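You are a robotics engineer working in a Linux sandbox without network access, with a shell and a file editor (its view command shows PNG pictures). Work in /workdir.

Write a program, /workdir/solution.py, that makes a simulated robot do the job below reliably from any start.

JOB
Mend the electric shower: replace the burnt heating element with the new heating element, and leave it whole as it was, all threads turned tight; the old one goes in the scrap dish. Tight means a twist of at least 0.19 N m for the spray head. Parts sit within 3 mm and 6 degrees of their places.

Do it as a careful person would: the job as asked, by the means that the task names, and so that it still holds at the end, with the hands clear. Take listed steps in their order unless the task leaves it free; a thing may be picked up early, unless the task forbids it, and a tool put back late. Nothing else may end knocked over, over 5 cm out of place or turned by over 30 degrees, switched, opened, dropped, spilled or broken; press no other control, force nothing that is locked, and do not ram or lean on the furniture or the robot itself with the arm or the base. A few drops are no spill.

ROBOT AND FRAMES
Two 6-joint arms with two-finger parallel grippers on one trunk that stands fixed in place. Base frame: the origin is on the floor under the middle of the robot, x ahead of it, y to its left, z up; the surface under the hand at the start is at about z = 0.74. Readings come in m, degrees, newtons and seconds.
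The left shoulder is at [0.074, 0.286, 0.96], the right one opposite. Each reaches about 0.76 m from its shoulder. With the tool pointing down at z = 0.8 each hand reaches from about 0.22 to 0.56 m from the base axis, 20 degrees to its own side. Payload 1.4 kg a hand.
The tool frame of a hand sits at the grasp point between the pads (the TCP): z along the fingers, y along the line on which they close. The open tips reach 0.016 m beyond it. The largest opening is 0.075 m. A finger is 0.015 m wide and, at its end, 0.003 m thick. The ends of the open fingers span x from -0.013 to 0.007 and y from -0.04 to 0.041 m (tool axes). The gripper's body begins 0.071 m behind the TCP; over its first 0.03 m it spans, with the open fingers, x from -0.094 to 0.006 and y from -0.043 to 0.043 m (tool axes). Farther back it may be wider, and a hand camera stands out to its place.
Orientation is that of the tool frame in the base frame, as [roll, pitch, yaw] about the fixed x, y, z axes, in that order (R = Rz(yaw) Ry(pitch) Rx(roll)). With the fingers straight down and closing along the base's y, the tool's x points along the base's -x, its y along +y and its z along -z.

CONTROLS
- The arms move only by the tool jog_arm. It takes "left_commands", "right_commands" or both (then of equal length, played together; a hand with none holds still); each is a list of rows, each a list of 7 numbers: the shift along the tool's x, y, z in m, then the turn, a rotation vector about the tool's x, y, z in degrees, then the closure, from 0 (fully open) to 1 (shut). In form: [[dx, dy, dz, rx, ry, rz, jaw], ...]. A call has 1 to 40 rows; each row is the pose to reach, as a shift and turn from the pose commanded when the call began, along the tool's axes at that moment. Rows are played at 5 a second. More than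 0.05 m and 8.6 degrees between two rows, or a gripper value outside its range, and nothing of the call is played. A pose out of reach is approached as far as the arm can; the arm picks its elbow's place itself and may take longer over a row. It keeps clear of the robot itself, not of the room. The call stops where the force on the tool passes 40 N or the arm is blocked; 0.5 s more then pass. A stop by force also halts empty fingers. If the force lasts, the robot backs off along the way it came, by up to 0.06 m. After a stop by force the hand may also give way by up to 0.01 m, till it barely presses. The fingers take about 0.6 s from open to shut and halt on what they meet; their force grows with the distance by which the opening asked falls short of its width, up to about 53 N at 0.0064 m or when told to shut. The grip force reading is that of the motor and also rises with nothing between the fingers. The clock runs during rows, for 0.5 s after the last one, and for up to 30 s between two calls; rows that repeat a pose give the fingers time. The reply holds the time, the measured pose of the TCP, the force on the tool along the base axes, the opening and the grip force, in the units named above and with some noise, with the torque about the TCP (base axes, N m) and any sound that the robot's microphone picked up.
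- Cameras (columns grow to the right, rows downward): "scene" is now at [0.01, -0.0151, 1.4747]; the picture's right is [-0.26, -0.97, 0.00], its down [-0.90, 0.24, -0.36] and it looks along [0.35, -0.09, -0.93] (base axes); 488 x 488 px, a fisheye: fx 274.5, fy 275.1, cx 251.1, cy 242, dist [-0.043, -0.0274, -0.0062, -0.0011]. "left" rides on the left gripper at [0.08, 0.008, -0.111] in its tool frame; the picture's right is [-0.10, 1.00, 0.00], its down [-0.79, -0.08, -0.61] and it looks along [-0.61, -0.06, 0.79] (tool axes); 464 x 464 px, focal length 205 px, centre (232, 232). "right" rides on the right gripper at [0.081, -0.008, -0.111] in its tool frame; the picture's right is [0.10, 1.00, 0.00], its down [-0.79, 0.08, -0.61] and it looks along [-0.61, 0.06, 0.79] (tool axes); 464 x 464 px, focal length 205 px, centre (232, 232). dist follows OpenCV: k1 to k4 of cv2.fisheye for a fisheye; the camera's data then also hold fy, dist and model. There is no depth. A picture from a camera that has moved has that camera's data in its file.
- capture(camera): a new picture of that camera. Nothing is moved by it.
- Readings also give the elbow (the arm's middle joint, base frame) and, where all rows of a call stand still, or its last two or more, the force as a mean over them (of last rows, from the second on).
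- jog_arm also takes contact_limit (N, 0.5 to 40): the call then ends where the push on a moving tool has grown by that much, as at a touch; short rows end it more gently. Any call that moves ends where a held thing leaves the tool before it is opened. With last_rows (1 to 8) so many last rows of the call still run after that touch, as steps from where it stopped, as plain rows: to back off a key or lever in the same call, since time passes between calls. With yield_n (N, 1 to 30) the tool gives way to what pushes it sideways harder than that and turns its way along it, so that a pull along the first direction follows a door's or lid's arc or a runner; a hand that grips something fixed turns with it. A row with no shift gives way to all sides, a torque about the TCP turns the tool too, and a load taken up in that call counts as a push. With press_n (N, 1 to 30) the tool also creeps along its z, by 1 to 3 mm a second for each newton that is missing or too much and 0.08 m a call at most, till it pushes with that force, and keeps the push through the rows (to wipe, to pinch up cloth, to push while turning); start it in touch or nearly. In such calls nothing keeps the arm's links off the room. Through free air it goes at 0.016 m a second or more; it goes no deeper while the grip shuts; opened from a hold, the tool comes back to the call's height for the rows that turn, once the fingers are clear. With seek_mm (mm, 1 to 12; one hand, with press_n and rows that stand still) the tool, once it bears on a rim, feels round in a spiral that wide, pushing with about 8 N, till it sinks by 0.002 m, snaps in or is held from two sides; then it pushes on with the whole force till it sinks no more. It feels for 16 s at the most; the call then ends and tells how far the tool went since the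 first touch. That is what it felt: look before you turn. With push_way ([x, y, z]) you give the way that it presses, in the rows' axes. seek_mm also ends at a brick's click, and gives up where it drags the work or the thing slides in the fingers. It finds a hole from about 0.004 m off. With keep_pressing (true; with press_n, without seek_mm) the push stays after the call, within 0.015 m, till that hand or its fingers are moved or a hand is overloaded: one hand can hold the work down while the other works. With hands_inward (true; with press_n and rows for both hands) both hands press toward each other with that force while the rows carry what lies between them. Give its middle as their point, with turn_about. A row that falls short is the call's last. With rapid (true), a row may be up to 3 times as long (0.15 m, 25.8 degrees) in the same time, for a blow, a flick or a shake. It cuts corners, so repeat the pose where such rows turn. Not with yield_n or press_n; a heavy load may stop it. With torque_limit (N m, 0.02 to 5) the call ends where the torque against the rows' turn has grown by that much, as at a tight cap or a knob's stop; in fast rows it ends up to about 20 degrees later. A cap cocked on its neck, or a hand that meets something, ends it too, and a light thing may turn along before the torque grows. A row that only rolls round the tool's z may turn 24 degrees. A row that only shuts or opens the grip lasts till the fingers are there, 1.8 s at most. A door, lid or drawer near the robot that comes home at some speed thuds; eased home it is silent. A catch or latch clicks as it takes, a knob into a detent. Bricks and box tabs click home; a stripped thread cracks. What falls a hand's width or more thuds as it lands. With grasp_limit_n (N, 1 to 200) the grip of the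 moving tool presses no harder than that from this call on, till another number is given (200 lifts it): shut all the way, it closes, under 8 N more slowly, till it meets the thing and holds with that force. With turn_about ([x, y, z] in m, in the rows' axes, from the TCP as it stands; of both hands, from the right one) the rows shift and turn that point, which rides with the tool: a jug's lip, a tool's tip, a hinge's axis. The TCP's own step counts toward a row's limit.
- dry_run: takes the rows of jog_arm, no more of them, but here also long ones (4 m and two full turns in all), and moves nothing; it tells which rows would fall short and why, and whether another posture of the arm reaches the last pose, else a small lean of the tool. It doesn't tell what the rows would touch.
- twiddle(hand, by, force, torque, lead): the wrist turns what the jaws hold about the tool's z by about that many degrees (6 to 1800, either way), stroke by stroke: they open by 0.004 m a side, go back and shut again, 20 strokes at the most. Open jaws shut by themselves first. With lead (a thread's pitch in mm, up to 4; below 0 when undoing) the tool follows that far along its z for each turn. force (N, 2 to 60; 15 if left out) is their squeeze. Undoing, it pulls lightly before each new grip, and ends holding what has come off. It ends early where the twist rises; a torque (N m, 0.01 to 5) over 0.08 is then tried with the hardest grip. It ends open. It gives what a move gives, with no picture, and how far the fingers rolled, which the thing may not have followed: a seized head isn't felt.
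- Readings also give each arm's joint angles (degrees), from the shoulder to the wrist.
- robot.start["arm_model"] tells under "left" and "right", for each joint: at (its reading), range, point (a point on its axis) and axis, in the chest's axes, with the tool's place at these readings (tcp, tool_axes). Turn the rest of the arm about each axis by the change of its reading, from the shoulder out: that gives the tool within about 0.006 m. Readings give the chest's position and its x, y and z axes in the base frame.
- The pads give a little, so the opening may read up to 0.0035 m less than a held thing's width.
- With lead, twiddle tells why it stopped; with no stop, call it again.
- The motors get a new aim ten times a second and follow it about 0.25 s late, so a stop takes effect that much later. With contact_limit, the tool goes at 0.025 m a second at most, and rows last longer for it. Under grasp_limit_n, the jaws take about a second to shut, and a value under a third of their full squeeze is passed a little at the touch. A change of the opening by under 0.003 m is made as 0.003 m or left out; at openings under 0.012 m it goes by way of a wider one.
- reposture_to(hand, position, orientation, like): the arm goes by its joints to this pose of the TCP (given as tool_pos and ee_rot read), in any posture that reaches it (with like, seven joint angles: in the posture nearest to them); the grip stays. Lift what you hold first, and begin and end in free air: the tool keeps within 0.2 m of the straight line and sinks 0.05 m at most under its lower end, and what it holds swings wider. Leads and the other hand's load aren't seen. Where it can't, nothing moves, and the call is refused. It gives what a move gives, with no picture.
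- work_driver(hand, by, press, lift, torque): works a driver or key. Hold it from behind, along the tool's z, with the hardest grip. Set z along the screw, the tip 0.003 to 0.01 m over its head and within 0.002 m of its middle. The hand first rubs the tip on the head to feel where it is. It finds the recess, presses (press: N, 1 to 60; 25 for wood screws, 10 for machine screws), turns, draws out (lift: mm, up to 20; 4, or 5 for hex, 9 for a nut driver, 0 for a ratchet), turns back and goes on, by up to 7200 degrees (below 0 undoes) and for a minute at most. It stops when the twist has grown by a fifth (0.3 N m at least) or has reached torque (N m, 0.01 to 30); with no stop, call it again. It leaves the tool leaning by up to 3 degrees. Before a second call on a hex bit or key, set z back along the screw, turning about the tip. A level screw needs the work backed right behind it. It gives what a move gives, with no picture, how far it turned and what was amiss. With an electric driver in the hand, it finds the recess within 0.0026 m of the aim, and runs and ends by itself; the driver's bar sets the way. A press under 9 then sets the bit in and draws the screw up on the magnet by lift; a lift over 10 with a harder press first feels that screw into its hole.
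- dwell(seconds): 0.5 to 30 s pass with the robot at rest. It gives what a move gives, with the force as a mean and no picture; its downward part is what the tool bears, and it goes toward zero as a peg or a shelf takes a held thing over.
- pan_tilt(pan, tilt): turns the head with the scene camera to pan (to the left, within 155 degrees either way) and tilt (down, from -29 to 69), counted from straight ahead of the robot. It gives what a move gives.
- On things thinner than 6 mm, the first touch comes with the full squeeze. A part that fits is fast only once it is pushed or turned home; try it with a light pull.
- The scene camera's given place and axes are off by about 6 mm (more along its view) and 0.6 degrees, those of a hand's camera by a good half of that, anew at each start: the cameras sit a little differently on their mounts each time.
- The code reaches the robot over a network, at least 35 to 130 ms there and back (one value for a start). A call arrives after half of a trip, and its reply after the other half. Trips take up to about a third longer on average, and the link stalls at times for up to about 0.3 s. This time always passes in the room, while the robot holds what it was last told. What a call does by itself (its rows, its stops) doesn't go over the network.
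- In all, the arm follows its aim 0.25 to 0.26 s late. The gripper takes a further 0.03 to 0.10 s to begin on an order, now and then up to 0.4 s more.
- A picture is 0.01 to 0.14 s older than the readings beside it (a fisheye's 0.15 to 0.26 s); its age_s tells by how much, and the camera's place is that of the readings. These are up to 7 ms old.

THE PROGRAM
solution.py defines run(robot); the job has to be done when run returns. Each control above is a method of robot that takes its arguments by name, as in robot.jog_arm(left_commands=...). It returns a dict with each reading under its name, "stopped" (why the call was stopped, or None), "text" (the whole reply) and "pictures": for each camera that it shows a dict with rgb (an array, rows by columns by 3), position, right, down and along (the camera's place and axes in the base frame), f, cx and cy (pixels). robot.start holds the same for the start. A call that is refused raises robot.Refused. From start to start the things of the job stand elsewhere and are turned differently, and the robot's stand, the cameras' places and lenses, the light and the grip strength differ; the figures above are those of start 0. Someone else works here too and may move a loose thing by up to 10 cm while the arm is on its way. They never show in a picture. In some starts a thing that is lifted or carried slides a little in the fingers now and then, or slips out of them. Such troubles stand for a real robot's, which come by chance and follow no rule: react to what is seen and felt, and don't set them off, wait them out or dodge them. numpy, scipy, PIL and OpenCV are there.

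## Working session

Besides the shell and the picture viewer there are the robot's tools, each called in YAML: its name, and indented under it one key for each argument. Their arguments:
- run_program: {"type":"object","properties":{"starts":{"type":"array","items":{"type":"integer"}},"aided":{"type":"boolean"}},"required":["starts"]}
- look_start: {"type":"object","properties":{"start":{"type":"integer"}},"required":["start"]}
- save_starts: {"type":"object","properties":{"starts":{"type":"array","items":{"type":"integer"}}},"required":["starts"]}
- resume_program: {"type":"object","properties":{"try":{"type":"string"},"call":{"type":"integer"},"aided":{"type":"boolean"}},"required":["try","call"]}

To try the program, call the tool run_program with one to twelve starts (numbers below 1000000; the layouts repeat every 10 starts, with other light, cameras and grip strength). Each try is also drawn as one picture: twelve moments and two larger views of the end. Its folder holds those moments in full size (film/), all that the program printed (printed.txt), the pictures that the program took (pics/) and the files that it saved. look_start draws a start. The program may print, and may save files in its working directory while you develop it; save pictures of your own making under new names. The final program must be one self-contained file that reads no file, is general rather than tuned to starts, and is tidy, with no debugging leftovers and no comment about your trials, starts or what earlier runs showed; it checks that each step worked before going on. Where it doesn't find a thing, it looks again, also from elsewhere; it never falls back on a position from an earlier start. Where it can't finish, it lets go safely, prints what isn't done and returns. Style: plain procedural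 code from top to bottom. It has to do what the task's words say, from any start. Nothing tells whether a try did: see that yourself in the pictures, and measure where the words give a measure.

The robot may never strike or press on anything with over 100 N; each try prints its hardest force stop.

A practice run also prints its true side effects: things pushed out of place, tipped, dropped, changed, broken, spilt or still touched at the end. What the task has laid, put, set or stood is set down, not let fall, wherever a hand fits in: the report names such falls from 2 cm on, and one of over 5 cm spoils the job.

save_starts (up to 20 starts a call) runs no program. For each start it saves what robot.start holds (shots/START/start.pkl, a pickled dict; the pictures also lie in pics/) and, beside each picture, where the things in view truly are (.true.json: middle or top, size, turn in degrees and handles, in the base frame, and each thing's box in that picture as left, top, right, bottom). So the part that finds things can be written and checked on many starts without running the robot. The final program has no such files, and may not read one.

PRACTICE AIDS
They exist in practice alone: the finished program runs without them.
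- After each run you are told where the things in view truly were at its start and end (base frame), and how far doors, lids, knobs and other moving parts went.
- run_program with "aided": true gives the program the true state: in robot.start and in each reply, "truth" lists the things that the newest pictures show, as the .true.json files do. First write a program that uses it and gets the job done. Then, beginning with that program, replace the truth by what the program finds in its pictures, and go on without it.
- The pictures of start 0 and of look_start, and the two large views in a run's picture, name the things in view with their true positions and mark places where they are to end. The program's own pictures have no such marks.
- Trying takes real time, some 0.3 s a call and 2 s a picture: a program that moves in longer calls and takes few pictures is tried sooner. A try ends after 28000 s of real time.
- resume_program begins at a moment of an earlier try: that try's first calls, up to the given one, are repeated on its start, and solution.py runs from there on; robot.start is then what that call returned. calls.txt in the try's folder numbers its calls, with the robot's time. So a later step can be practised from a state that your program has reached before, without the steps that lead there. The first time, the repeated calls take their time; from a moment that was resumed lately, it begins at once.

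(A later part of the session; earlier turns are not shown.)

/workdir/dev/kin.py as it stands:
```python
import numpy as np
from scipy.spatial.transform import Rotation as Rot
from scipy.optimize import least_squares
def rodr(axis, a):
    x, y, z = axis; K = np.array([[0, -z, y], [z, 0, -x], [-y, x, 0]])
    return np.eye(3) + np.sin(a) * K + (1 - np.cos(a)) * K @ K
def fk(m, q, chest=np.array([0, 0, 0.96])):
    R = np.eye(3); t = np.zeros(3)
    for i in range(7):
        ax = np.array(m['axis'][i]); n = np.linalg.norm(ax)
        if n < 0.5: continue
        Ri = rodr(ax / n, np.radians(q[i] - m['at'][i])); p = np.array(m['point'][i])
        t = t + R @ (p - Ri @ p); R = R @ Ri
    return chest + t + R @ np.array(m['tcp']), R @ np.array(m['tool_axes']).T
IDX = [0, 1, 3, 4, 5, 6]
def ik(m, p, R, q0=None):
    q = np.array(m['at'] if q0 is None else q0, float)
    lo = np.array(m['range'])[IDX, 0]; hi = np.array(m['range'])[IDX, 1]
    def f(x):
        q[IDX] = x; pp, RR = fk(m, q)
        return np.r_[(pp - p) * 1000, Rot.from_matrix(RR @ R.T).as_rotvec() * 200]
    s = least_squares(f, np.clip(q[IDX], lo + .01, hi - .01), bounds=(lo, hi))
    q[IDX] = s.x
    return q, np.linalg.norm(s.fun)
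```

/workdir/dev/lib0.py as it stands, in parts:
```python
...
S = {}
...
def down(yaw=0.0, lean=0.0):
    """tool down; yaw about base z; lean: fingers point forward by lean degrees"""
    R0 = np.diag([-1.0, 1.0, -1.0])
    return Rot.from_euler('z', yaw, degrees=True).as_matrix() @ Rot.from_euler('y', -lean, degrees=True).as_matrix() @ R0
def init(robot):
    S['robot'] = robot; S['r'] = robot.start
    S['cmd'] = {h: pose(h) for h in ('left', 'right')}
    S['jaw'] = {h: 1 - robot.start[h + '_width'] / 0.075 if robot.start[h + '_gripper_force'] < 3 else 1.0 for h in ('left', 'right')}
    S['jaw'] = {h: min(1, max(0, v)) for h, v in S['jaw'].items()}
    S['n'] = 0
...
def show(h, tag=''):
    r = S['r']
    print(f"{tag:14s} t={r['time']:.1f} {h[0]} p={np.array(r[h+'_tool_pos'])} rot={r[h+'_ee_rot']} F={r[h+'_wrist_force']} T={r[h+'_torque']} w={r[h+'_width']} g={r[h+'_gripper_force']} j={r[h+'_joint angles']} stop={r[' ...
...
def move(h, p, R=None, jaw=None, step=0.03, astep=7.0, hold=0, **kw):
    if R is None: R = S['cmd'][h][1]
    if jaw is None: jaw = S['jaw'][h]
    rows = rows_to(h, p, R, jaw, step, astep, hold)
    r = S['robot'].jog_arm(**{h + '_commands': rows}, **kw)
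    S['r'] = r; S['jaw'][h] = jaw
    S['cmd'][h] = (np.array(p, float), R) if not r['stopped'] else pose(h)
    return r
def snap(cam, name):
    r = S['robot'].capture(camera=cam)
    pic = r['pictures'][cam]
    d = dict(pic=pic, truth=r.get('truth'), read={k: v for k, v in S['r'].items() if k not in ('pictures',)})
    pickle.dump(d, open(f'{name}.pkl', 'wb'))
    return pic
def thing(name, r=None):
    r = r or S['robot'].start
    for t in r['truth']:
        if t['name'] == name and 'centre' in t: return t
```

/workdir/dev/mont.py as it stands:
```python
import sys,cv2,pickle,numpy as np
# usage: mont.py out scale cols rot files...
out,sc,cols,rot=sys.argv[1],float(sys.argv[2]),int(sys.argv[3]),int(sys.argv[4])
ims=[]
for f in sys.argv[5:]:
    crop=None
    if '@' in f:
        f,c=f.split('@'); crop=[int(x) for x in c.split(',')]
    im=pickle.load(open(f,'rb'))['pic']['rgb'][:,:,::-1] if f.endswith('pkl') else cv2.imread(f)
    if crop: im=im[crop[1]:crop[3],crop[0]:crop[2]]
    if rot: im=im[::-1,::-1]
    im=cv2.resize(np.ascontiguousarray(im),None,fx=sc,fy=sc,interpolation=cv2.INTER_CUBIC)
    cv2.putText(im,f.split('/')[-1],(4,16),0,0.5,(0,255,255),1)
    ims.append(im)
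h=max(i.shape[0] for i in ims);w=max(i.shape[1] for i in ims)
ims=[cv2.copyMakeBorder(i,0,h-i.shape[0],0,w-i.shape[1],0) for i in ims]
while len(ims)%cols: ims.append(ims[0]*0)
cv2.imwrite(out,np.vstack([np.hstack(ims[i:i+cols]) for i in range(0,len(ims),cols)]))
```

View /workdir/tmp/m.png

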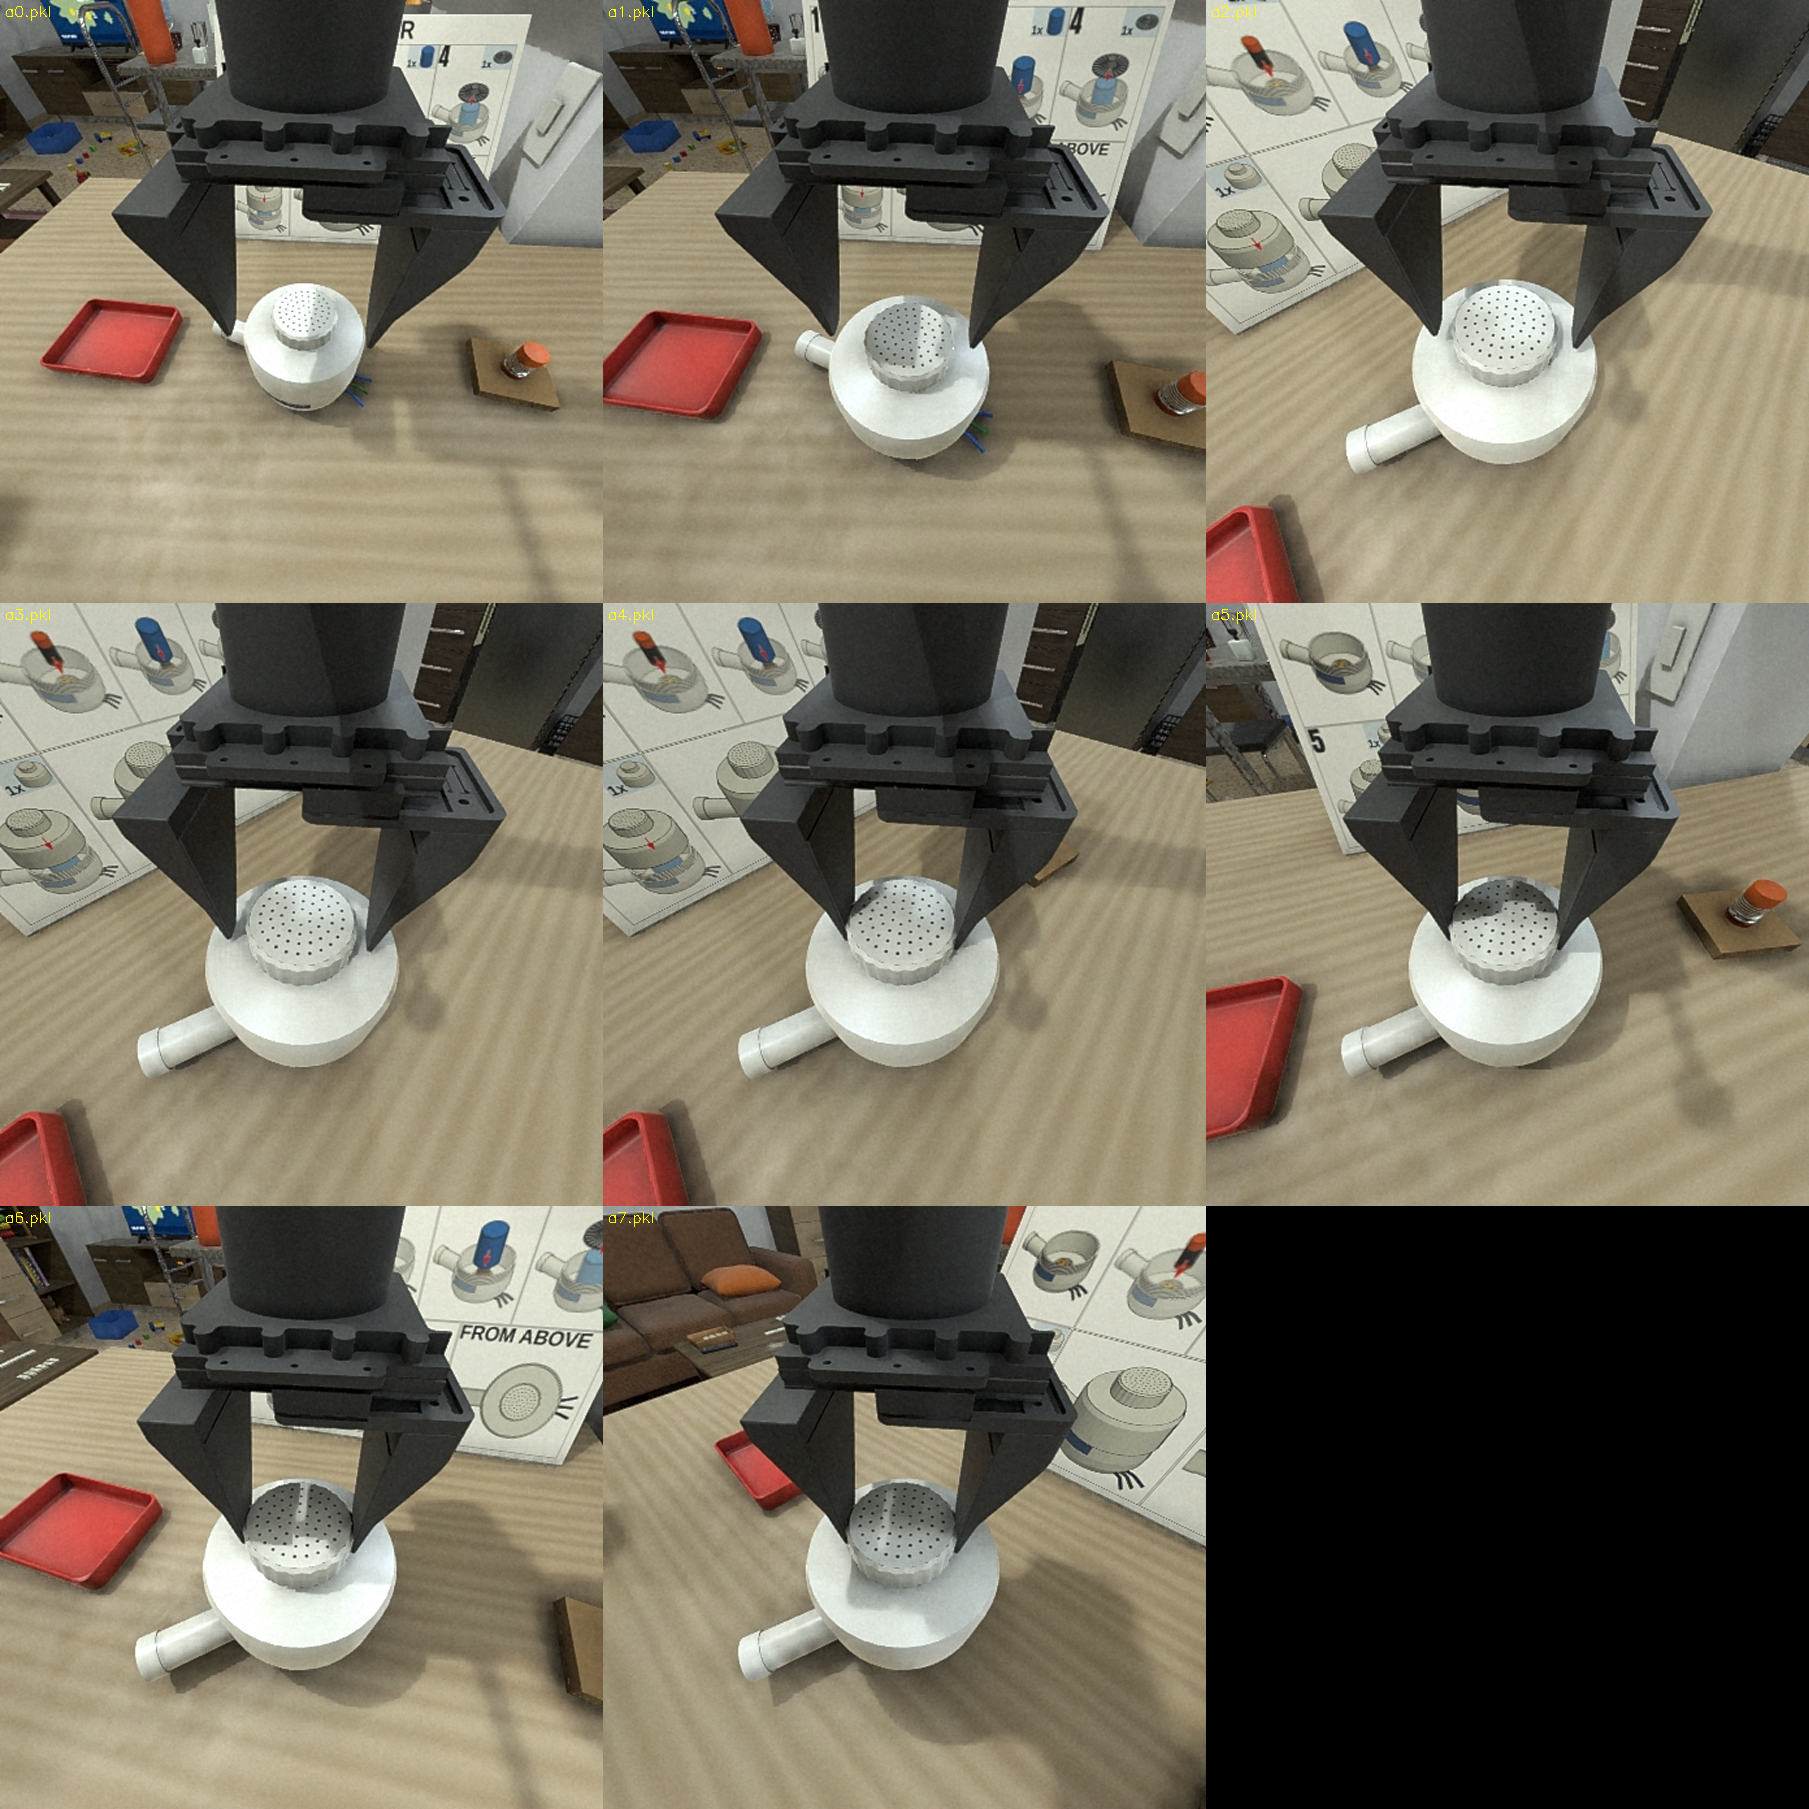

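```bash
cd /workdir/dev; cat > t2.py <<'EOF'
import pickle
from kin import *
from lib0 import down,Rm
d=pickle.load(open(f'../shots/0/start.pkl','rb'))
m=d['arm_model']['left']
for xy,a in [((0.54,-0.15),100),((0.497,-0.148),83),((0.52,-0.14),108),((0.487,-0.117),70),((0.502,0.03),92),((0.513,-0.083),72),((0.42,-0.08),90),((0.42,-0.08),110),((0.42,-0.08),130),((0.40,-0.03),110)]:
    print(xy,a)
    u=np.array([np.cos(np.radians(a)),np.sin(np.radians(a))])
    for lean in (35,45,55,65):
        q,e=ik(m,np.array([*(xy+u*0.095),0.768]),down(a-180,lean))
        print('  ',lean,q.round(),round(e,1))
EOF
python3 t2.py
```

```text
(0.54, -0.15) 100
   35 [ 33.  68.   0.  49.  37.  65. -41.] 0.0
   45 [ 31.  62.   0.  66.  18.  58. -39.] 0.0
   55 [ 29.  60.   0.  77.   1.  51. -35.] 0.0
   65 [ 27.  60.   0.  86. -18.  44. -29.] 0.0
(0.497, -0.148) 83
   35 [ 33.  73.   0.  40.  50.  59. -59.] 0.0
   45 [ 30.  67.   0.  54.  37.  49. -59.] 0.0
   55 [ 28.  65.   0.  63.  25.  40. -57.] 0.0
   65 [ 26.  65.   0.  71.  10.  31. -52.] 0.0
(0.52, -0.14) 108
   35 [ 35.  57.   0.  72.  21.  70. -31.] 0.0
   45 [ 33.  53.   0.  85.   4.  64. -29.] 0.0
   55 [ 32.  52.   0.  95. -15.  58. -26.] 0.0
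   65 [ 30.  54.   0. 102. -34.  53. -21.] 0.0
(0.487, -0.117) 70
   35 [ 30.  85.   0.  14.  73.  56. -78.] 5.2
   45 [ 27.  87.   0.  14.  72.  45. -80.] 2.2
   55 [ 24.  89.   0.  14.  71.  35. -82.] 0.9
   65 [ 22.  91.   0.  14.  70.  25. -85.] 1.3
(0.502, 0.03) 92
   35 [ 15.  49.   0.  85.  34.  57. -70.] 0.0
   45 [ 11.  49.   0.  89.  28.  47. -71.] 0.0
   55 [  8.  50.   0.  92.  23.  36. -72.] 0.0
   65 [  6.  53.   0.  94.  18.  26. -72.] 0.0
(0.513, -0.083) 72
   35 [ 25.  85.   0.  14.  74.  55. -80.] 7.7
   45 [ 23.  87.   0.  14.  73.  45. -83.] 5.7
   55 [ 20.  89.   0.  14.  73.  35. -85.] 5.5
   65 [ 18.  91.   0.  14.  72.  25. -87.] 6.9
(0.42, -0.08) 90
   35 [ 32.  43.   0.  99.  18.  61. -53.] 0.0
   45 [ 29.  42.   0. 105.   7.  52. -52.] 0.0
   55 [ 26.  42.   0. 111.  -5.  42. -50.] 0.0
   65 [ 23.  45.   0. 116. -21.  33. -45.] 0.0
(0.42, -0.08) 110
   35 [ 37.  36.   0. 114.  -0.  72. -28.] 0.0
   45 [ 35.  34.   0. 123. -17.  66. -26.] 0.0
   55 [ 33.  36.   0. 131. -36.  60. -24.] 0.0
   65 [ 31.  41.   0. 136. -56.  55. -19.] 0.0
(0.42, -0.08) 130
   35 [ 45.  33.   0. 120.  -8.  87.  -4.] 0.0
   45 [ 45.  32.   0. 131. -27.  86.  -4.] 0.0
   55 [ 44.  34.   0. 139. -48.  85.  -3.] 0.0
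   65 [ 44.  41.   0. 144. -70.  84.  -3.] 0.0
(0.4, -0.03) 110
   35 [ 33.  29.   0. 126.  -4.  70. -32.] 0.0
   45 [ 30.  29.   0. 134. -20.  63. -31.] 0.0
   55 [ 27.  31.   0. 141. -39.  56. -28.] 0.0
   65 [ 24.  38.   0. 146. -60.  49. -24.] 0.0
```

```bash
cd /workdir/dev; cat >> lib0.py <<'EOF'
def tr(r=None):
    r = r or S['robot'].capture(camera='scene')
    for t in r.get('truth', []):
        if 'centre' in t and t['name'] not in ('leaflet', 'scrap dish','kitchen light switch'): print('     ', t['name'], t['centre'], t['size'], t['yaw'], t['tilt'], t['foot_top_z'])
    return r
def extra(r):
    for l in r['text'].split('\n'):
        if not l.startswith(('time:', 'left_', 'right_', 'chest', 'head pan')): print('   >', l)
EOF
cat > e3.py <<'EOF'
def run(robot):
    init(robot)
    t = thing('spray head'); c = np.array(t['centre']); c[2] = 0
    a0 = t['yaw'] + 180
    move('left', [0.25, 0.3, 0.97], down(0, 0))
    robot.pan_tilt(pan=-10, tilt=62)
    move('right', c + [-0.03, 0, 0.91], down(-30, 0))
    move('right', c + [0, 0, 0.87], down(-40, 0))
    move('right', c + [0, 0, 0.855]); show('right')
    move('right', c + [0, 0, 0.855], jaw=1.0); show('right')
    w = np.array([0.42, -0.08, 0])
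    move('right', w + [0, 0, 0.857], down(-40 + 110 - a0, 0), step=0.01, astep=4); show('right'); tr()
    move('right', w + [0, 0, 0.857], jaw=0.0)
    move('right', w + [0, 0, 0.90])
    move('right', w + [0, -0.15, 0.95])
    t = thing('spray head', tr()); c = np.array(t['centre']); c[2] = 0; a = t['yaw'] + 180
    u = np.array([np.cos(np.radians(a)), np.sin(np.radians(a)), 0])
    g = c + u * 0.092
    move('left', g + u * 0.07 + [0, 0, 0.9], down(a - 180, 40)); show('left'); snap('left', 'l0')
    move('left', g + u * 0.04 + [0, 0, 0.82], down(a - 180, 50)); show('left'); snap('left', 'l1')
    move('left', g + [0, 0, 0.772], down(a - 180, 50), step=0.01, contact_limit=10); show('left'); snap('left', 'l2')
    move('left', g + [0, 0, 0.772], jaw=1); show('left'); snap('left', 'l3'); snap('scene', 's0'); tr()
    move('right', c + [0, 0, 0.90], down(-20, 0)); snap('right', 'r0')
    move('right', c + [0, 0, 0.855], step=0.015); show('right'); snap('right', 'r1'); snap('scene', 's1')
    r = robot.twiddle(hand='right', by=-360, force=40, lead=-3, torque=1.0); S['r'] = r; extra(r); show('right'); show('left'); tr()
    snap('right', 'r2'); snap('left', 'l4')
EOF
cat lib0.py e3.py > ../solution.py
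```

```text
(no output)
```

run_program:
  starts: [5]
  aided: true

```text
start 5: the program ran to its end; ended at 91 s after 31 calls; force stops 0; side effects: wj shower is still touched; picture: runs/005_start5/film.png
truly, at the start (base frame, m): electric shower middle [0.493, -0.101, 0.77], turned -110.0 degrees; new heating element middle [0.497, -0.357, 0.771], turned -100.0 degrees; spray head middle [0.487, -0.117, 0.822], turned -110.0 degrees; scrap dish top [0.505, 0.119, 0.744], turned -93.0 degrees; scrap dish middle [0.505, 0.119, 0.752], turned -93.0 degrees; card holder middle [0.497, -0.357, 0.747], turned -100.0 degrees
truly, at the end (base frame, m): electric shower middle [0.423, -0.067, 0.77], turned -72.0 degrees; spray head middle [0.428, -0.084, 0.826], turned -162.0 degrees; scrap dish top [0.505, 0.119, 0.744], turned -93.0 degrees; scrap dish middle [0.505, 0.119, 0.752], turned -93.0 degrees; leaflet middle [0.82, -0.176, 0.873], turned -90.0 degrees
 [0.786, 0.86]
      card holder [0.497, -0.357, 0.747] [0.08, 0.07, 0.014] -100.0 0 [0.74, 0.754]
      electric shower [0.422, -0.067, 0.77] [0.194, 0.112, 0.06] -70.0 0 [0.74, 0.8]
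      new heating element [0.497, -0.357, 0.771] [0.025, 0.025, 0.049] -100.0 0 [0.747, 0.796]
      spray head [0.428, -0.084, 0.822] [0.116, 0.116, 0.072] -70.0 0 [0.786, 0.858]
      card holder [0.497, -0.357, 0.747] [0.08, 0.07, 0.014] -100.0 0 [0.74, 0.754]
               t=18.6 l p=[0.3707 0.0711 0.9   ] rot=[-179.9, 39.9, 110.5] F=[-1.4, 0.9, -0.1] T=[0.04, 0.03, 0.01] w=0.075 g=0.1 j=[29.4, 8.1, 0.0, 119.8, 19.5, 65.5, -32.9] stop=None
               t=19.8 l p=[0.3843 0.0402 0.8221] rot=[179.4, 50.1, 109.9] F=[-1.1, 1.0, 1.2] T=[0.01, 0.02, 0.01] w=0.075 g=0.0 j=[30.0, 21.4, 0.0, 130.9, -15.0, 60.9, -28.2] stop=None
               t=23.0 l p=[0.3945 0.0046 0.7723] rot=[-179.6, 49.9, 110.2] F=[-1.2, 0.8, 1.5] T=[-0.01, 0.02, -0.04] w=0.075 g=0.1 j=[33.8, 35.0, 0.0, 124.9, -23.6, 62.9, -25.1] stop=None
               t=24.2 l p=[0.3954 0.003  0.7739] rot=[-179.7, 50.3, 110.2] F=[0.1, 0.1, 0.3] T=[0.04, 0.01, -0.09] w=0.0265 g=60.1 j=[33.9, 35.0, 0.0, 124.9, -24.1, 62.9, -24.9] stop=None
      electric shower [0.424, -0.066, 0.77] [0.194, 0.112, 0.06] -72.0 0 [0.74, 0.8]
      new heating element [0.497, -0.357, 0.771] [0.025, 0.025, 0.049] -100.0 0 [0.747, 0.796]
      spray head [0.43, -0.083, 0.822] [0.116, 0.116, 0.072] -72.0 0 [0.786, 0.858]
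      card holder [0.497, -0.357, 0.747] [0.08, 0.07, 0.014] -100.0 0 [0.74, 0.754]
               t=27.6 r p=[ 0.4274 -0.0836  0.8576] rot=[179.8, 0.1, 160.0] F=[1.1, 0.4, 0.4] T=[0.0, 0.05, 0.01] w=0.075 g=0.0 j=[26.2, 45.2, 0.0, 69.6, 65.0, 90.0, 46.2] stop=None
   > fingers rolled: -270.0
   > strokes: 4
               t=90.4 r p=[ 0.4296 -0.0817  0.8617] rot=[-179.8, 0.7, -41.4] F=[0.4, -1.1, -0.2] T=[0.01, 0.02, -0.01] w=0.075 g=0.1 j=[36.0, 36.0, 0.0, 84.0, 59.9, 89.3, -102.6] stop=None
               t=90.4 l p=[0.3943 0.0027 0.7735] rot=[179.8, 50.2, 108.9] F=[-0.2, -0.6, 1.2] T=[-0.02, 0.08, -0.02] w=0.0264 g=60.3 j=[34.0, 35.0, 0.0, 124.8, -23.6, 62.6, -25.8] stop=None
      electric shower [0.423, -0.067, 0.77] [0.194, 0.112, 0.06] -72.0 0 [0.739, 0.801]
      new heating element [0.497, -0.357, 0.771] [0.025, 0.025, 0.049] -100.0 0 [0.747, 0.796]
      spray head [0.428, -0.084, 0.826] [0.116, 0.116, 0.072] -162.0 0 [0.789, 0.862]
      card holder [0.497, -0.357, 0.747] [0.08, 0.07, 0.014] -100.0 0 [0.74, 0.754]
```

```bash
cd /workdir; R=runs/005_start5; python3 dev/mont.py tmp/m.png 1.3 3 1 $R/l[0-4].pkl $R/r[12].pkl $R/s[01].pkl; cat $R/calls.txt
```

```text
1 2.6 s jog_arm
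2 3.7 s pan_tilt
3 5.9 s jog_arm
4 6.8 s jog_arm
5 7.6 s jog_arm
6 9.1 s jog_arm
7 11.8 s jog_arm
8 11.8 s capture
9 12.8 s jog_arm
10 13.8 s jog_arm
11 15.6 s jog_arm
12 15.6 s capture
13 18.6 s jog_arm
14 18.7 s capture
15 19.8 s jog_arm
16 19.9 s capture
17 23.0 s jog_arm
18 23.0 s capture
19 24.2 s jog_arm
20 24.3 s capture
21 24.4 s capture
22 24.4 s capture
23 26.2 s jog_arm
24 26.3 s capture
25 27.6 s jog_arm
26 27.7 s capture
27 27.8 s capture
28 90.4 s twiddle
29 90.5 s capture
30 90.6 s capture
31 90.7 s capture
```

View /workdir/tmp/m.png

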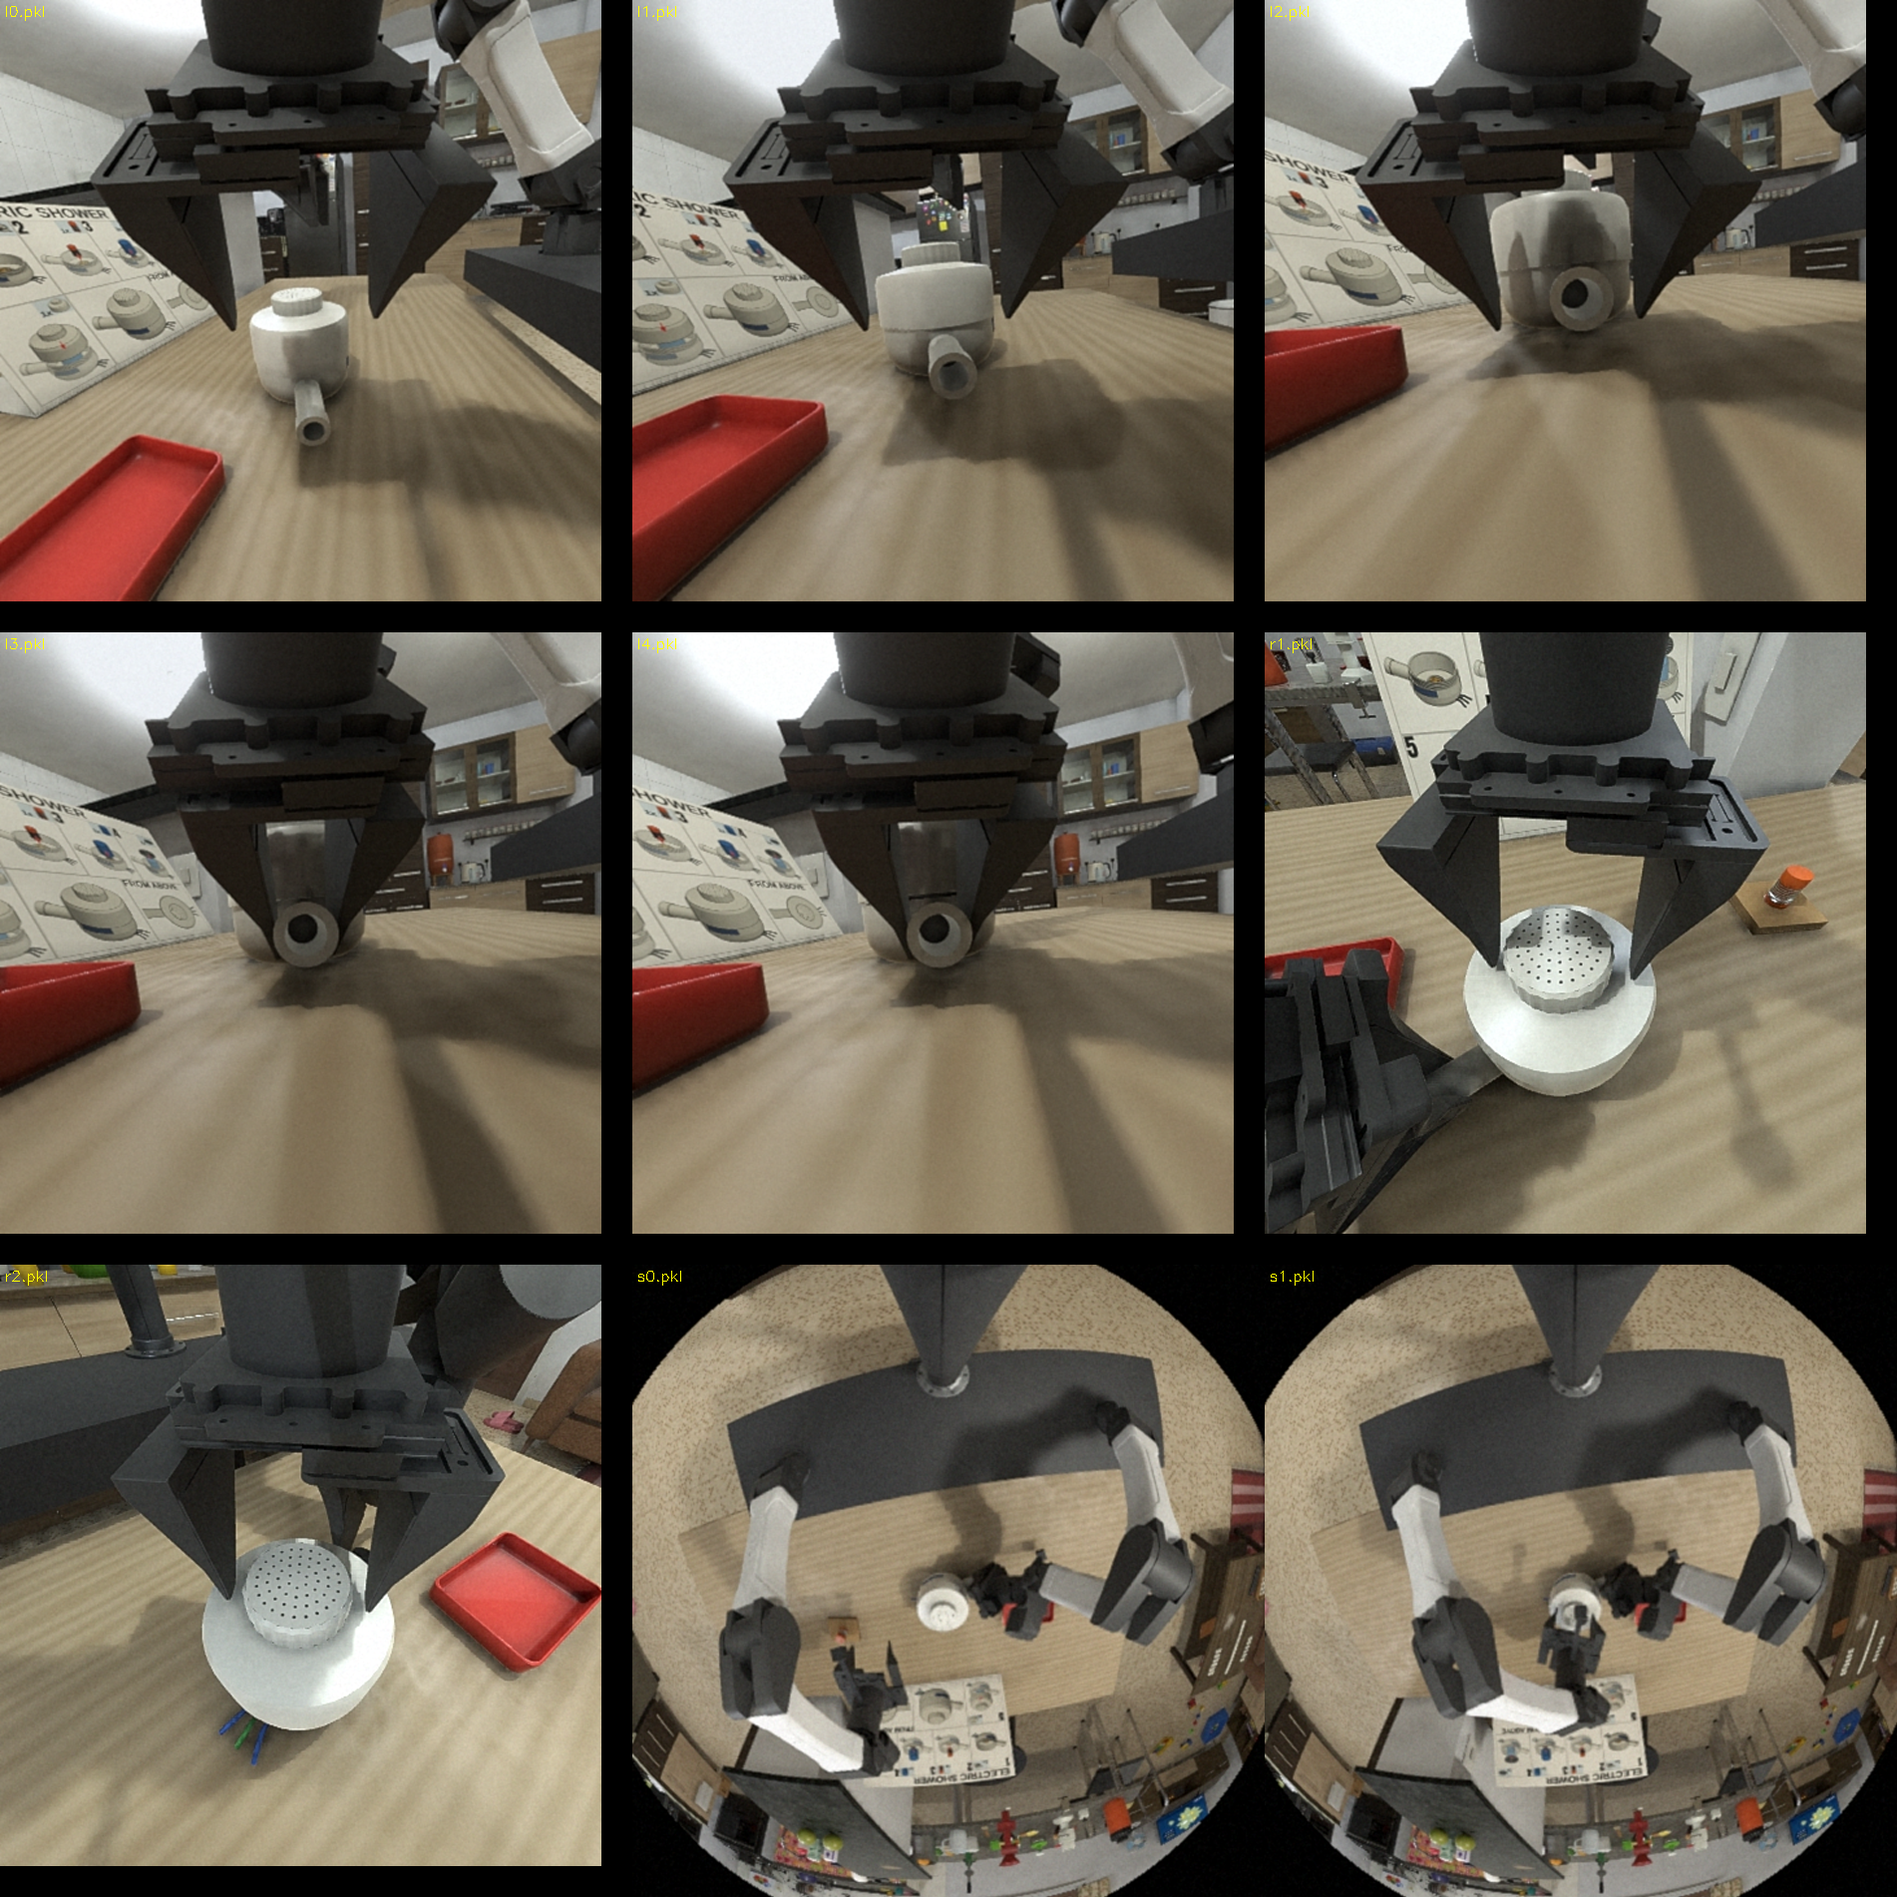

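```bash
cd /workdir/dev; cat > e4.py <<'EOF'
def run(robot):
    init(robot)
    S['jaw']['left'] = 1.0; S['jaw']['right'] = 0.0
    c = np.array([0.428, -0.084, 0])
    z = 0.860
    move('right', c + [0, 0, z], down(60, 0), astep=8)
    for k in range(7):
        move('right', c + [0, 0, z], down(-60, 0), astep=8); show('right', 'back')
        move('right', c + [0, 0, z], jaw=1.0); show('right', 'shut')
        z += 0.004 / 3
        move('right', c + [0, 0, z], down(60, 0), astep=8); show('right', 'turned'); tr()
        r = move('right', c + [0, 0, z + 0.008], step=0.002, hold=2); show('right', 'pull'); extra(r); tr()
        move('right', c + [0, 0, z], step=0.004)
        move('right', c + [0, 0, z], jaw=0.0)
EOF
cat lib0.py e4.py > ../solution.py
```

```text
(no output)
```

resume_program:
  try: "005_start5"
  call: 28
  aided: true

```text
start 5: the program ran to its end; ended at 184 s after 57 calls; force stops 0; side effects: wj shower is still touched; picture: runs/006_start5/film.png
truly, at the start (base frame, m): electric shower middle [0.493, -0.101, 0.77], turned -110.0 degrees; new heating element middle [0.497, -0.357, 0.771], turned -100.0 degrees; spray head middle [0.487, -0.117, 0.822], turned -110.0 degrees; scrap dish top [0.505, 0.119, 0.744], turned -93.0 degrees; scrap dish middle [0.505, 0.119, 0.752], turned -93.0 degrees; card holder middle [0.497, -0.357, 0.747], turned -100.0 degrees
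truly, at the end (base frame, m): electric shower middle [0.422, -0.068, 0.77], turned -72.0 degrees; new heating element middle [0.497, -0.357, 0.771], turned -100.0 degrees; spray head middle [0.428, -0.084, 0.83], turned -77.0 degrees; scrap dish top [0.505, 0.119, 0.744], turned -93.0 degrees; scrap dish middle [0.505, 0.119, 0.752], turned -93.0 degrees; card holder middle [0.497, -0.357, 0.747], turned -100.0 degrees; leaflet middle [0.82, -0.176, 0.873], turned -90.0 degrees
stop=None
      electric shower [0.423, -0.068, 0.77] [0.194, 0.112, 0.06] -72.0 0 [0.74, 0.8]
      new heating element [0.497, -0.357, 0.771] [0.025, 0.025, 0.049] -100.0 0 [0.747, 0.796]
      spray head [0.429, -0.085, 0.831] [0.116, 0.116, 0.072] 164.0 0 [0.794, 0.867]
      card holder [0.497, -0.357, 0.747] [0.08, 0.07, 0.014] -100.0 0 [0.74, 0.754]
pull           t=168.6 r p=[ 0.4287 -0.0845  0.8684] rot=[179.6, -0.1, -120.4] F=[-0.7, 0.3, -1.0] T=[0.03, -0.01, -0.02] w=0.0554 g=60.1 j=[32.8, 48.1, 0.0, 62.1, 70.2, 89.7, -26.8] stop=None
   > right joints allow a turn about the tool's z of: [150.0, -90.0]
      electric shower [0.423, -0.068, 0.77] [0.194, 0.112, 0.06] -72.0 0 [0.74, 0.8]
      new heating element [0.497, -0.357, 0.771] [0.025, 0.025, 0.049] -100.0 0 [0.747, 0.796]
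      spray head [0.428, -0.085, 0.833] [0.116, 0.116, 0.072] 164.0 1 [0.797, 0.87]
      card holder [0.497, -0.357, 0.747] [0.08, 0.07, 0.014] -100.0 0 [0.74, 0.754]
back           t=174.5 r p=[ 0.4266 -0.0847  0.8651] rot=[-179.3, -0.1, 120.2] F=[-2.8, -0.8, -1.2] T=[0.02, -0.08, 0.01] w=0.075 g=0.0 j=[24.5, 38.8, 0.0, 78.9, 63.0, 89.9, 84.3] stop=None
shut           t=175.9 r p=[ 0.4278 -0.0847  0.8662] rot=[-179.7, -0.2, 120.0] F=[0.2, 0.7, -0.4] T=[-0.01, 0.0, 0.01] w=0.0554 g=59.5 j=[24.4, 38.6, 0.0, 79.0, 62.8, 89.8, 84.4] stop=None
turned         t=179.5 r p=[ 0.4296 -0.0836  0.8668] rot=[179.8, 0.3, -120.3] F=[2.3, 2.3, 0.2] T=[0.11, 0.03, -0.06] w=0.0554 g=59.9 j=[32.9, 47.9, 0.0, 62.6, 69.3, 89.7, -26.8] stop=None
      electric shower [0.423, -0.068, 0.77] [0.194, 0.112, 0.06] -71.0 0 [0.74, 0.801]
      new heating element [0.497, -0.357, 0.771] [0.025, 0.025, 0.049] -100.0 0 [0.747, 0.796]
      spray head [0.429, -0.085, 0.831] [0.116, 0.116, 0.072] -77.0 1 [0.794, 0.868]
      card holder [0.497, -0.357, 0.747] [0.08, 0.07, 0.014] -100.0 0 [0.74, 0.754]
pull           t=181.6 r p=[ 0.4283 -0.0838  0.8714] rot=[179.6, -0.1, -120.3] F=[-0.3, -0.1, -1.4] T=[0.03, -0.02, 0.0] w=0.0554 g=60.0 j=[32.9, 47.9, 0.0, 61.6, 70.7, 89.6, -26.8] stop=None
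   > right joints allow a turn about the tool's z of: [150.0, -90.0]
      electric shower [0.423, -0.068, 0.77] [0.194, 0.112, 0.06] -71.0 0 [0.74, 0.801]
      new heating element [0.497, -0.357, 0.771] [0.025, 0.025, 0.049] -100.0 0 [0.747, 0.796]
      spray head [0.428, -0.085, 0.836] [0.116, 0.116, 0.072] -77.0 1 [0.798, 0.873]
      card holder [0.497, -0.357, 0.747] [0.08, 0.07, 0.014] -100.0 0 [0.74, 0.754]
```

```bash
cd /workdir; R=runs/006_start5; grep -v "new heat\|card hold\|joints allow" $R/printed.txt | cut -c1-150; cat $R/calls.txt | tail -60 | tr '\n' ';'
```

```text
back           t=96.6 r p=[ 0.4265 -0.0826  0.858 ] rot=[-179.6, -0.2, 120.4] F=[1.5, 1.6, -0.2] T=[-0.02, 0.03, 0.04] w=0.075 g=0.0 j=[24.7, 39.0, 0.
shut           t=98.0 r p=[ 0.4273 -0.0824  0.8589] rot=[-179.9, -0.3, 120.1] F=[1.0, -0.1, 0.4] T=[-0.13, 0.13, -0.03] w=0.0554 g=59.7 j=[24.6, 38.9,
turned         t=101.7 r p=[ 0.4273 -0.0847  0.8605] rot=[179.4, 0.2, -120.6] F=[-3.8, -2.1, 1.1] T=[-0.12, -0.13, -0.02] w=0.0554 g=59.8 j=[32.8, 47.
      electric shower [0.423, -0.068, 0.77] [0.194, 0.112, 0.06] -72.0 0 [0.74, 0.8]
      spray head [0.428, -0.084, 0.827] [0.116, 0.116, 0.072] -48.0 0 [0.79, 0.863]
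pull           t=103.8 r p=[ 0.4277 -0.0847  0.8614] rot=[179.4, 0.0, -120.4] F=[-2.5, -1.9, -3.0] T=[0.0, -0.18, 0.04] w=0.0554 g=60.1 j=[32.8, 48.1,
      electric shower [0.423, -0.068, 0.77] [0.194, 0.112, 0.06] -72.0 0 [0.74, 0.801]
      spray head [0.429, -0.084, 0.827] [0.116, 0.116, 0.072] -47.0 0 [0.791, 0.863]
back           t=109.5 r p=[ 0.426  -0.0841  0.8592] rot=[-179.8, -0.6, 120.2] F=[3.2, 0.8, -0.4] T=[0.01, 0.01, 0.03] w=0.075 g=0.0 j=[24.4, 38.7, 0.
shut           t=111.2 r p=[ 0.4273 -0.0834  0.8602] rot=[-180.0, -0.5, 119.9] F=[1.6, 1.0, 0.9] T=[-0.19, 0.29, -0.01] w=0.0564 g=59.7 j=[24.4, 38.6,
turned         t=114.8 r p=[ 0.4291 -0.0836  0.8621] rot=[179.5, 0.4, -120.7] F=[2.1, 2.3, 2.9] T=[0.09, 0.22, -0.08] w=0.0564 g=59.9 j=[32.8, 48.1, 0
      electric shower [0.423, -0.068, 0.77] [0.194, 0.112, 0.06] -72.0 0 [0.74, 0.8]
      spray head [0.429, -0.085, 0.828] [0.116, 0.116, 0.072] 66.0 0 [0.792, 0.864]
pull           t=116.8 r p=[ 0.428  -0.0845  0.8623] rot=[179.4, 0.1, -120.7] F=[0.0, 0.4, -1.6] T=[0.02, 0.14, -0.06] w=0.0564 g=59.5 j=[32.8, 48.1, 
      electric shower [0.423, -0.068, 0.77] [0.194, 0.112, 0.06] -72.0 0 [0.74, 0.8]
      spray head [0.429, -0.085, 0.828] [0.116, 0.116, 0.072] 66.0 0 [0.792, 0.864]
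back           t=122.7 r p=[ 0.4256 -0.0829  0.8611] rot=[-179.5, -0.3, 120.5] F=[3.7, 1.8, 0.0] T=[0.05, 0.05, 0.04] w=0.075 g=0.2 j=[24.7, 38.9, 0.0
shut           t=124.2 r p=[ 0.4273 -0.083   0.8616] rot=[180.0, -0.4, 120.1] F=[1.3, 2.6, -0.5] T=[-0.18, 0.18, -0.03] w=0.057 g=59.0 j=[24.5, 38.6, 
turned         t=127.7 r p=[ 0.4286 -0.0848  0.8636] rot=[179.4, 0.6, -120.9] F=[3.6, 2.2, 2.1] T=[0.17, 0.22, -0.05] w=0.057 g=60.1 j=[32.6, 47.5, 0.
      electric shower [0.423, -0.068, 0.77] [0.194, 0.112, 0.06] -72.0 0 [0.74, 0.8]
      spray head [0.429, -0.085, 0.829] [0.116, 0.116, 0.072] -179.0 0 [0.793, 0.865]
pull           t=129.8 r p=[ 0.428  -0.0855  0.8637] rot=[179.2, 0.2, -120.6] F=[-0.3, -1.9, -3.4] T=[0.1, -0.07, -0.01] w=0.057 g=59.6 j=[32.6, 47.8,
      electric shower [0.423, -0.068, 0.77] [0.194, 0.112, 0.06] -72.0 0 [0.74, 0.8]
      spray head [0.429, -0.085, 0.829] [0.116, 0.116, 0.072] -179.0 0 [0.793, 0.865]
back           t=135.6 r p=[ 0.4267 -0.0834  0.8621] rot=[-179.5, -0.3, 120.3] F=[0.6, 1.3, -0.3] T=[0.03, 0.01, 0.02] w=0.075 g=0.1 j=[24.6, 38.9, 0.
shut           t=137.1 r p=[ 0.4275 -0.0831  0.8628] rot=[-179.9, -0.3, 120.0] F=[0.1, 1.7, 1.0] T=[-0.18, 0.21, 0.02] w=0.0568 g=59.9 j=[24.5, 38.7, 
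turned         t=140.6 r p=[ 0.4295 -0.0838  0.8648] rot=[179.8, 0.4, -120.3] F=[1.7, 2.0, 2.3] T=[0.09, 0.05, -0.05] w=0.0568 g=59.9 j=[32.8, 47.8, 0
      electric shower [0.423, -0.068, 0.77] [0.194, 0.112, 0.06] -72.0 0 [0.74, 0.8]
      spray head [0.429, -0.084, 0.83] [0.116, 0.116, 0.072] -66.0 0 [0.794, 0.867]
pull           t=142.7 r p=[ 0.4279 -0.0843  0.8662] rot=[179.6, 0.1, -120.3] F=[0.0, 0.5, -1.3] T=[0.03, -0.02, -0.04] w=0.0568 g=60.5 j=[32.9, 47.8,
      electric shower [0.423, -0.068, 0.77] [0.194, 0.112, 0.06] -72.0 0 [0.74, 0.8]
      spray head [0.429, -0.085, 0.832] [0.116, 0.116, 0.072] -66.0 0 [0.795, 0.868]
back           t=148.4 r p=[ 0.4264 -0.0842  0.8634] rot=[-179.8, -0.1, 120.1] F=[3.3, 0.7, -0.8] T=[-0.02, 0.06, 0.07] w=0.0748 g=0.0 j=[24.5, 38.4, 
shut           t=149.9 r p=[ 0.4279 -0.0841  0.8642] rot=[180.0, -0.3, 120.1] F=[0.5, 0.8, 0.8] T=[-0.01, 0.07, 0.0] w=0.0556 g=59.5 j=[24.4, 38.5, 0.
turned         t=153.5 r p=[ 0.4292 -0.0837  0.865 ] rot=[179.7, 0.4, -120.3] F=[2.6, 2.1, 1.2] T=[0.04, -0.03, -0.05] w=0.0556 g=59.5 j=[32.9, 47.8, 
      electric shower [0.423, -0.068, 0.77] [0.194, 0.112, 0.06] -72.0 0 [0.74, 0.8]
      spray head [0.429, -0.085, 0.83] [0.116, 0.116, 0.072] 45.0 0 [0.794, 0.867]
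pull           t=155.5 r p=[ 0.4286 -0.085   0.8692] rot=[179.5, -0.1, -120.3] F=[0.3, -0.2, -0.5] T=[0.03, -0.03, -0.03] w=0.0556 g=59.7 j=[32.8, 47.
      electric shower [0.423, -0.068, 0.77] [0.194, 0.112, 0.06] -72.0 0 [0.74, 0.8]
      spray head [0.429, -0.085, 0.835] [0.116, 0.116, 0.072] 45.0 1 [0.798, 0.871]
back           t=161.5 r p=[ 0.4273 -0.0841  0.8639] rot=[-179.4, 0.0, 120.2] F=[2.2, 1.4, -0.2] T=[-0.01, 0.01, 0.03] w=0.0746 g=0.1 j=[24.6, 38.9, 0
shut           t=162.9 r p=[ 0.4274 -0.0843  0.865 ] rot=[-179.7, -0.2, 120.2] F=[0.7, 0.4, 0.1] T=[0.0, 0.01, 0.0] w=0.0554 g=60.0 j=[24.5, 38.6, 0.0
turned         t=166.5 r p=[ 0.4296 -0.0838  0.8653] rot=[179.8, 0.1, -120.4] F=[1.5, 0.8, 1.0] T=[0.05, -0.03, -0.05] w=0.0554 g=59.8 j=[32.9, 48.2, 
      electric shower [0.423, -0.068, 0.77] [0.194, 0.112, 0.06] -72.0 0 [0.74, 0.8]
      spray head [0.429, -0.085, 0.831] [0.116, 0.116, 0.072] 164.0 0 [0.794, 0.867]
pull           t=168.6 r p=[ 0.4287 -0.0845  0.8684] rot=[179.6, -0.1, -120.4] F=[-0.7, 0.3, -1.0] T=[0.03, -0.01, -0.02] w=0.0554 g=60.1 j=[32.8, 48.
      electric shower [0.423, -0.068, 0.77] [0.194, 0.112, 0.06] -72.0 0 [0.74, 0.8]
      spray head [0.428, -0.085, 0.833] [0.116, 0.116, 0.072] 164.0 1 [0.797, 0.87]
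back           t=174.5 r p=[ 0.4266 -0.0847  0.8651] rot=[-179.3, -0.1, 120.2] F=[-2.8, -0.8, -1.2] T=[0.02, -0.08, 0.01] w=0.075 g=0.0 j=[24.5, 38.8,
shut           t=175.9 r p=[ 0.4278 -0.0847  0.8662] rot=[-179.7, -0.2, 120.0] F=[0.2, 0.7, -0.4] T=[-0.01, 0.0, 0.01] w=0.0554 g=59.5 j=[24.4, 38.6, 
turned         t=179.5 r p=[ 0.4296 -0.0836  0.8668] rot=[179.8, 0.3, -120.3] F=[2.3, 2.3, 0.2] T=[0.11, 0.03, -0.06] w=0.0554 g=59.9 j=[32.9, 47.9, 0
      electric shower [0.423, -0.068, 0.77] [0.194, 0.112, 0.06] -71.0 0 [0.74, 0.801]
      spray head [0.429, -0.085, 0.831] [0.116, 0.116, 0.072] -77.0 1 [0.794, 0.868]
pull           t=181.6 r p=[ 0.4283 -0.0838  0.8714] rot=[179.6, -0.1, -120.3] F=[-0.3, -0.1, -1.4] T=[0.03, -0.02, 0.0] w=0.0554 g=60.0 j=[32.9, 47.9
      electric shower [0.423, -0.068, 0.77] [0.194, 0.112, 0.06] -71.0 0 [0.74, 0.801]
      spray head [0.428, -0.085, 0.836] [0.116, 0.116, 0.072] -77.0 1 [0.798, 0.873]
26 27.7 s capture;27 27.8 s capture;28 90.4 s twiddle;29 93.0 s jog_arm;30 96.6 s jog_arm;31 98.0 s jog_arm;32 101.7 s jog_arm;33 101.8 s capture;34 103.8 s jog_arm;35 103.8 s capture;36 105.0 s jog_arm;37 106.0 s jog_arm;38 109.5 s jog_arm;39 111.2 s jog_arm;40 114.8 s jog_arm;41 114.8 s capture;42 116.8 s jog_arm;43 116.9 s capture;44 118.1 s jog_arm;45 119.0 s jog_arm;46 122.7 s jog_arm;47 124.2 s jog_arm;48 127.7 s jog_arm;49 127.8 s capture;50 129.8 s jog_arm;51 129.9 s capture;52 131.0 s jog_arm;53 132.0 s jog_arm;54 135.6 s jog_arm;55 137.1 s jog_arm;56 140.6 s jog_arm;57 140.7 s capture;58 142.7 s jog_arm;59 142.8 s capture;60 143.9 s jog_arm;61 144.9 s jog_arm;62 148.4 s jog_arm;63 149.9 s jog_arm;64 153.5 s jog_arm;65 153.5 s capture;66 155.5 s jog_arm;67 155.6 s capture;68 156.8 s jog_arm;69 157.9 s jog_arm;70 161.5 s jog_arm;71 162.9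 s jog_arm;72 166.5 s jog_arm;73 166.6 s capture;74 168.6 s jog_arm;75 168.6 s capture;76 169.8 s jog_arm;77 170.9 s jog_arm;78 174.5 s jog_arm;79 175.9 s jog_arm;80 179.5 s jog_arm;81 179.6 s capture;82 181.6 s jog_arm;83 181.7 s capture;84 182.9 s jog_arm;85 183.8 s jog_arm;
```

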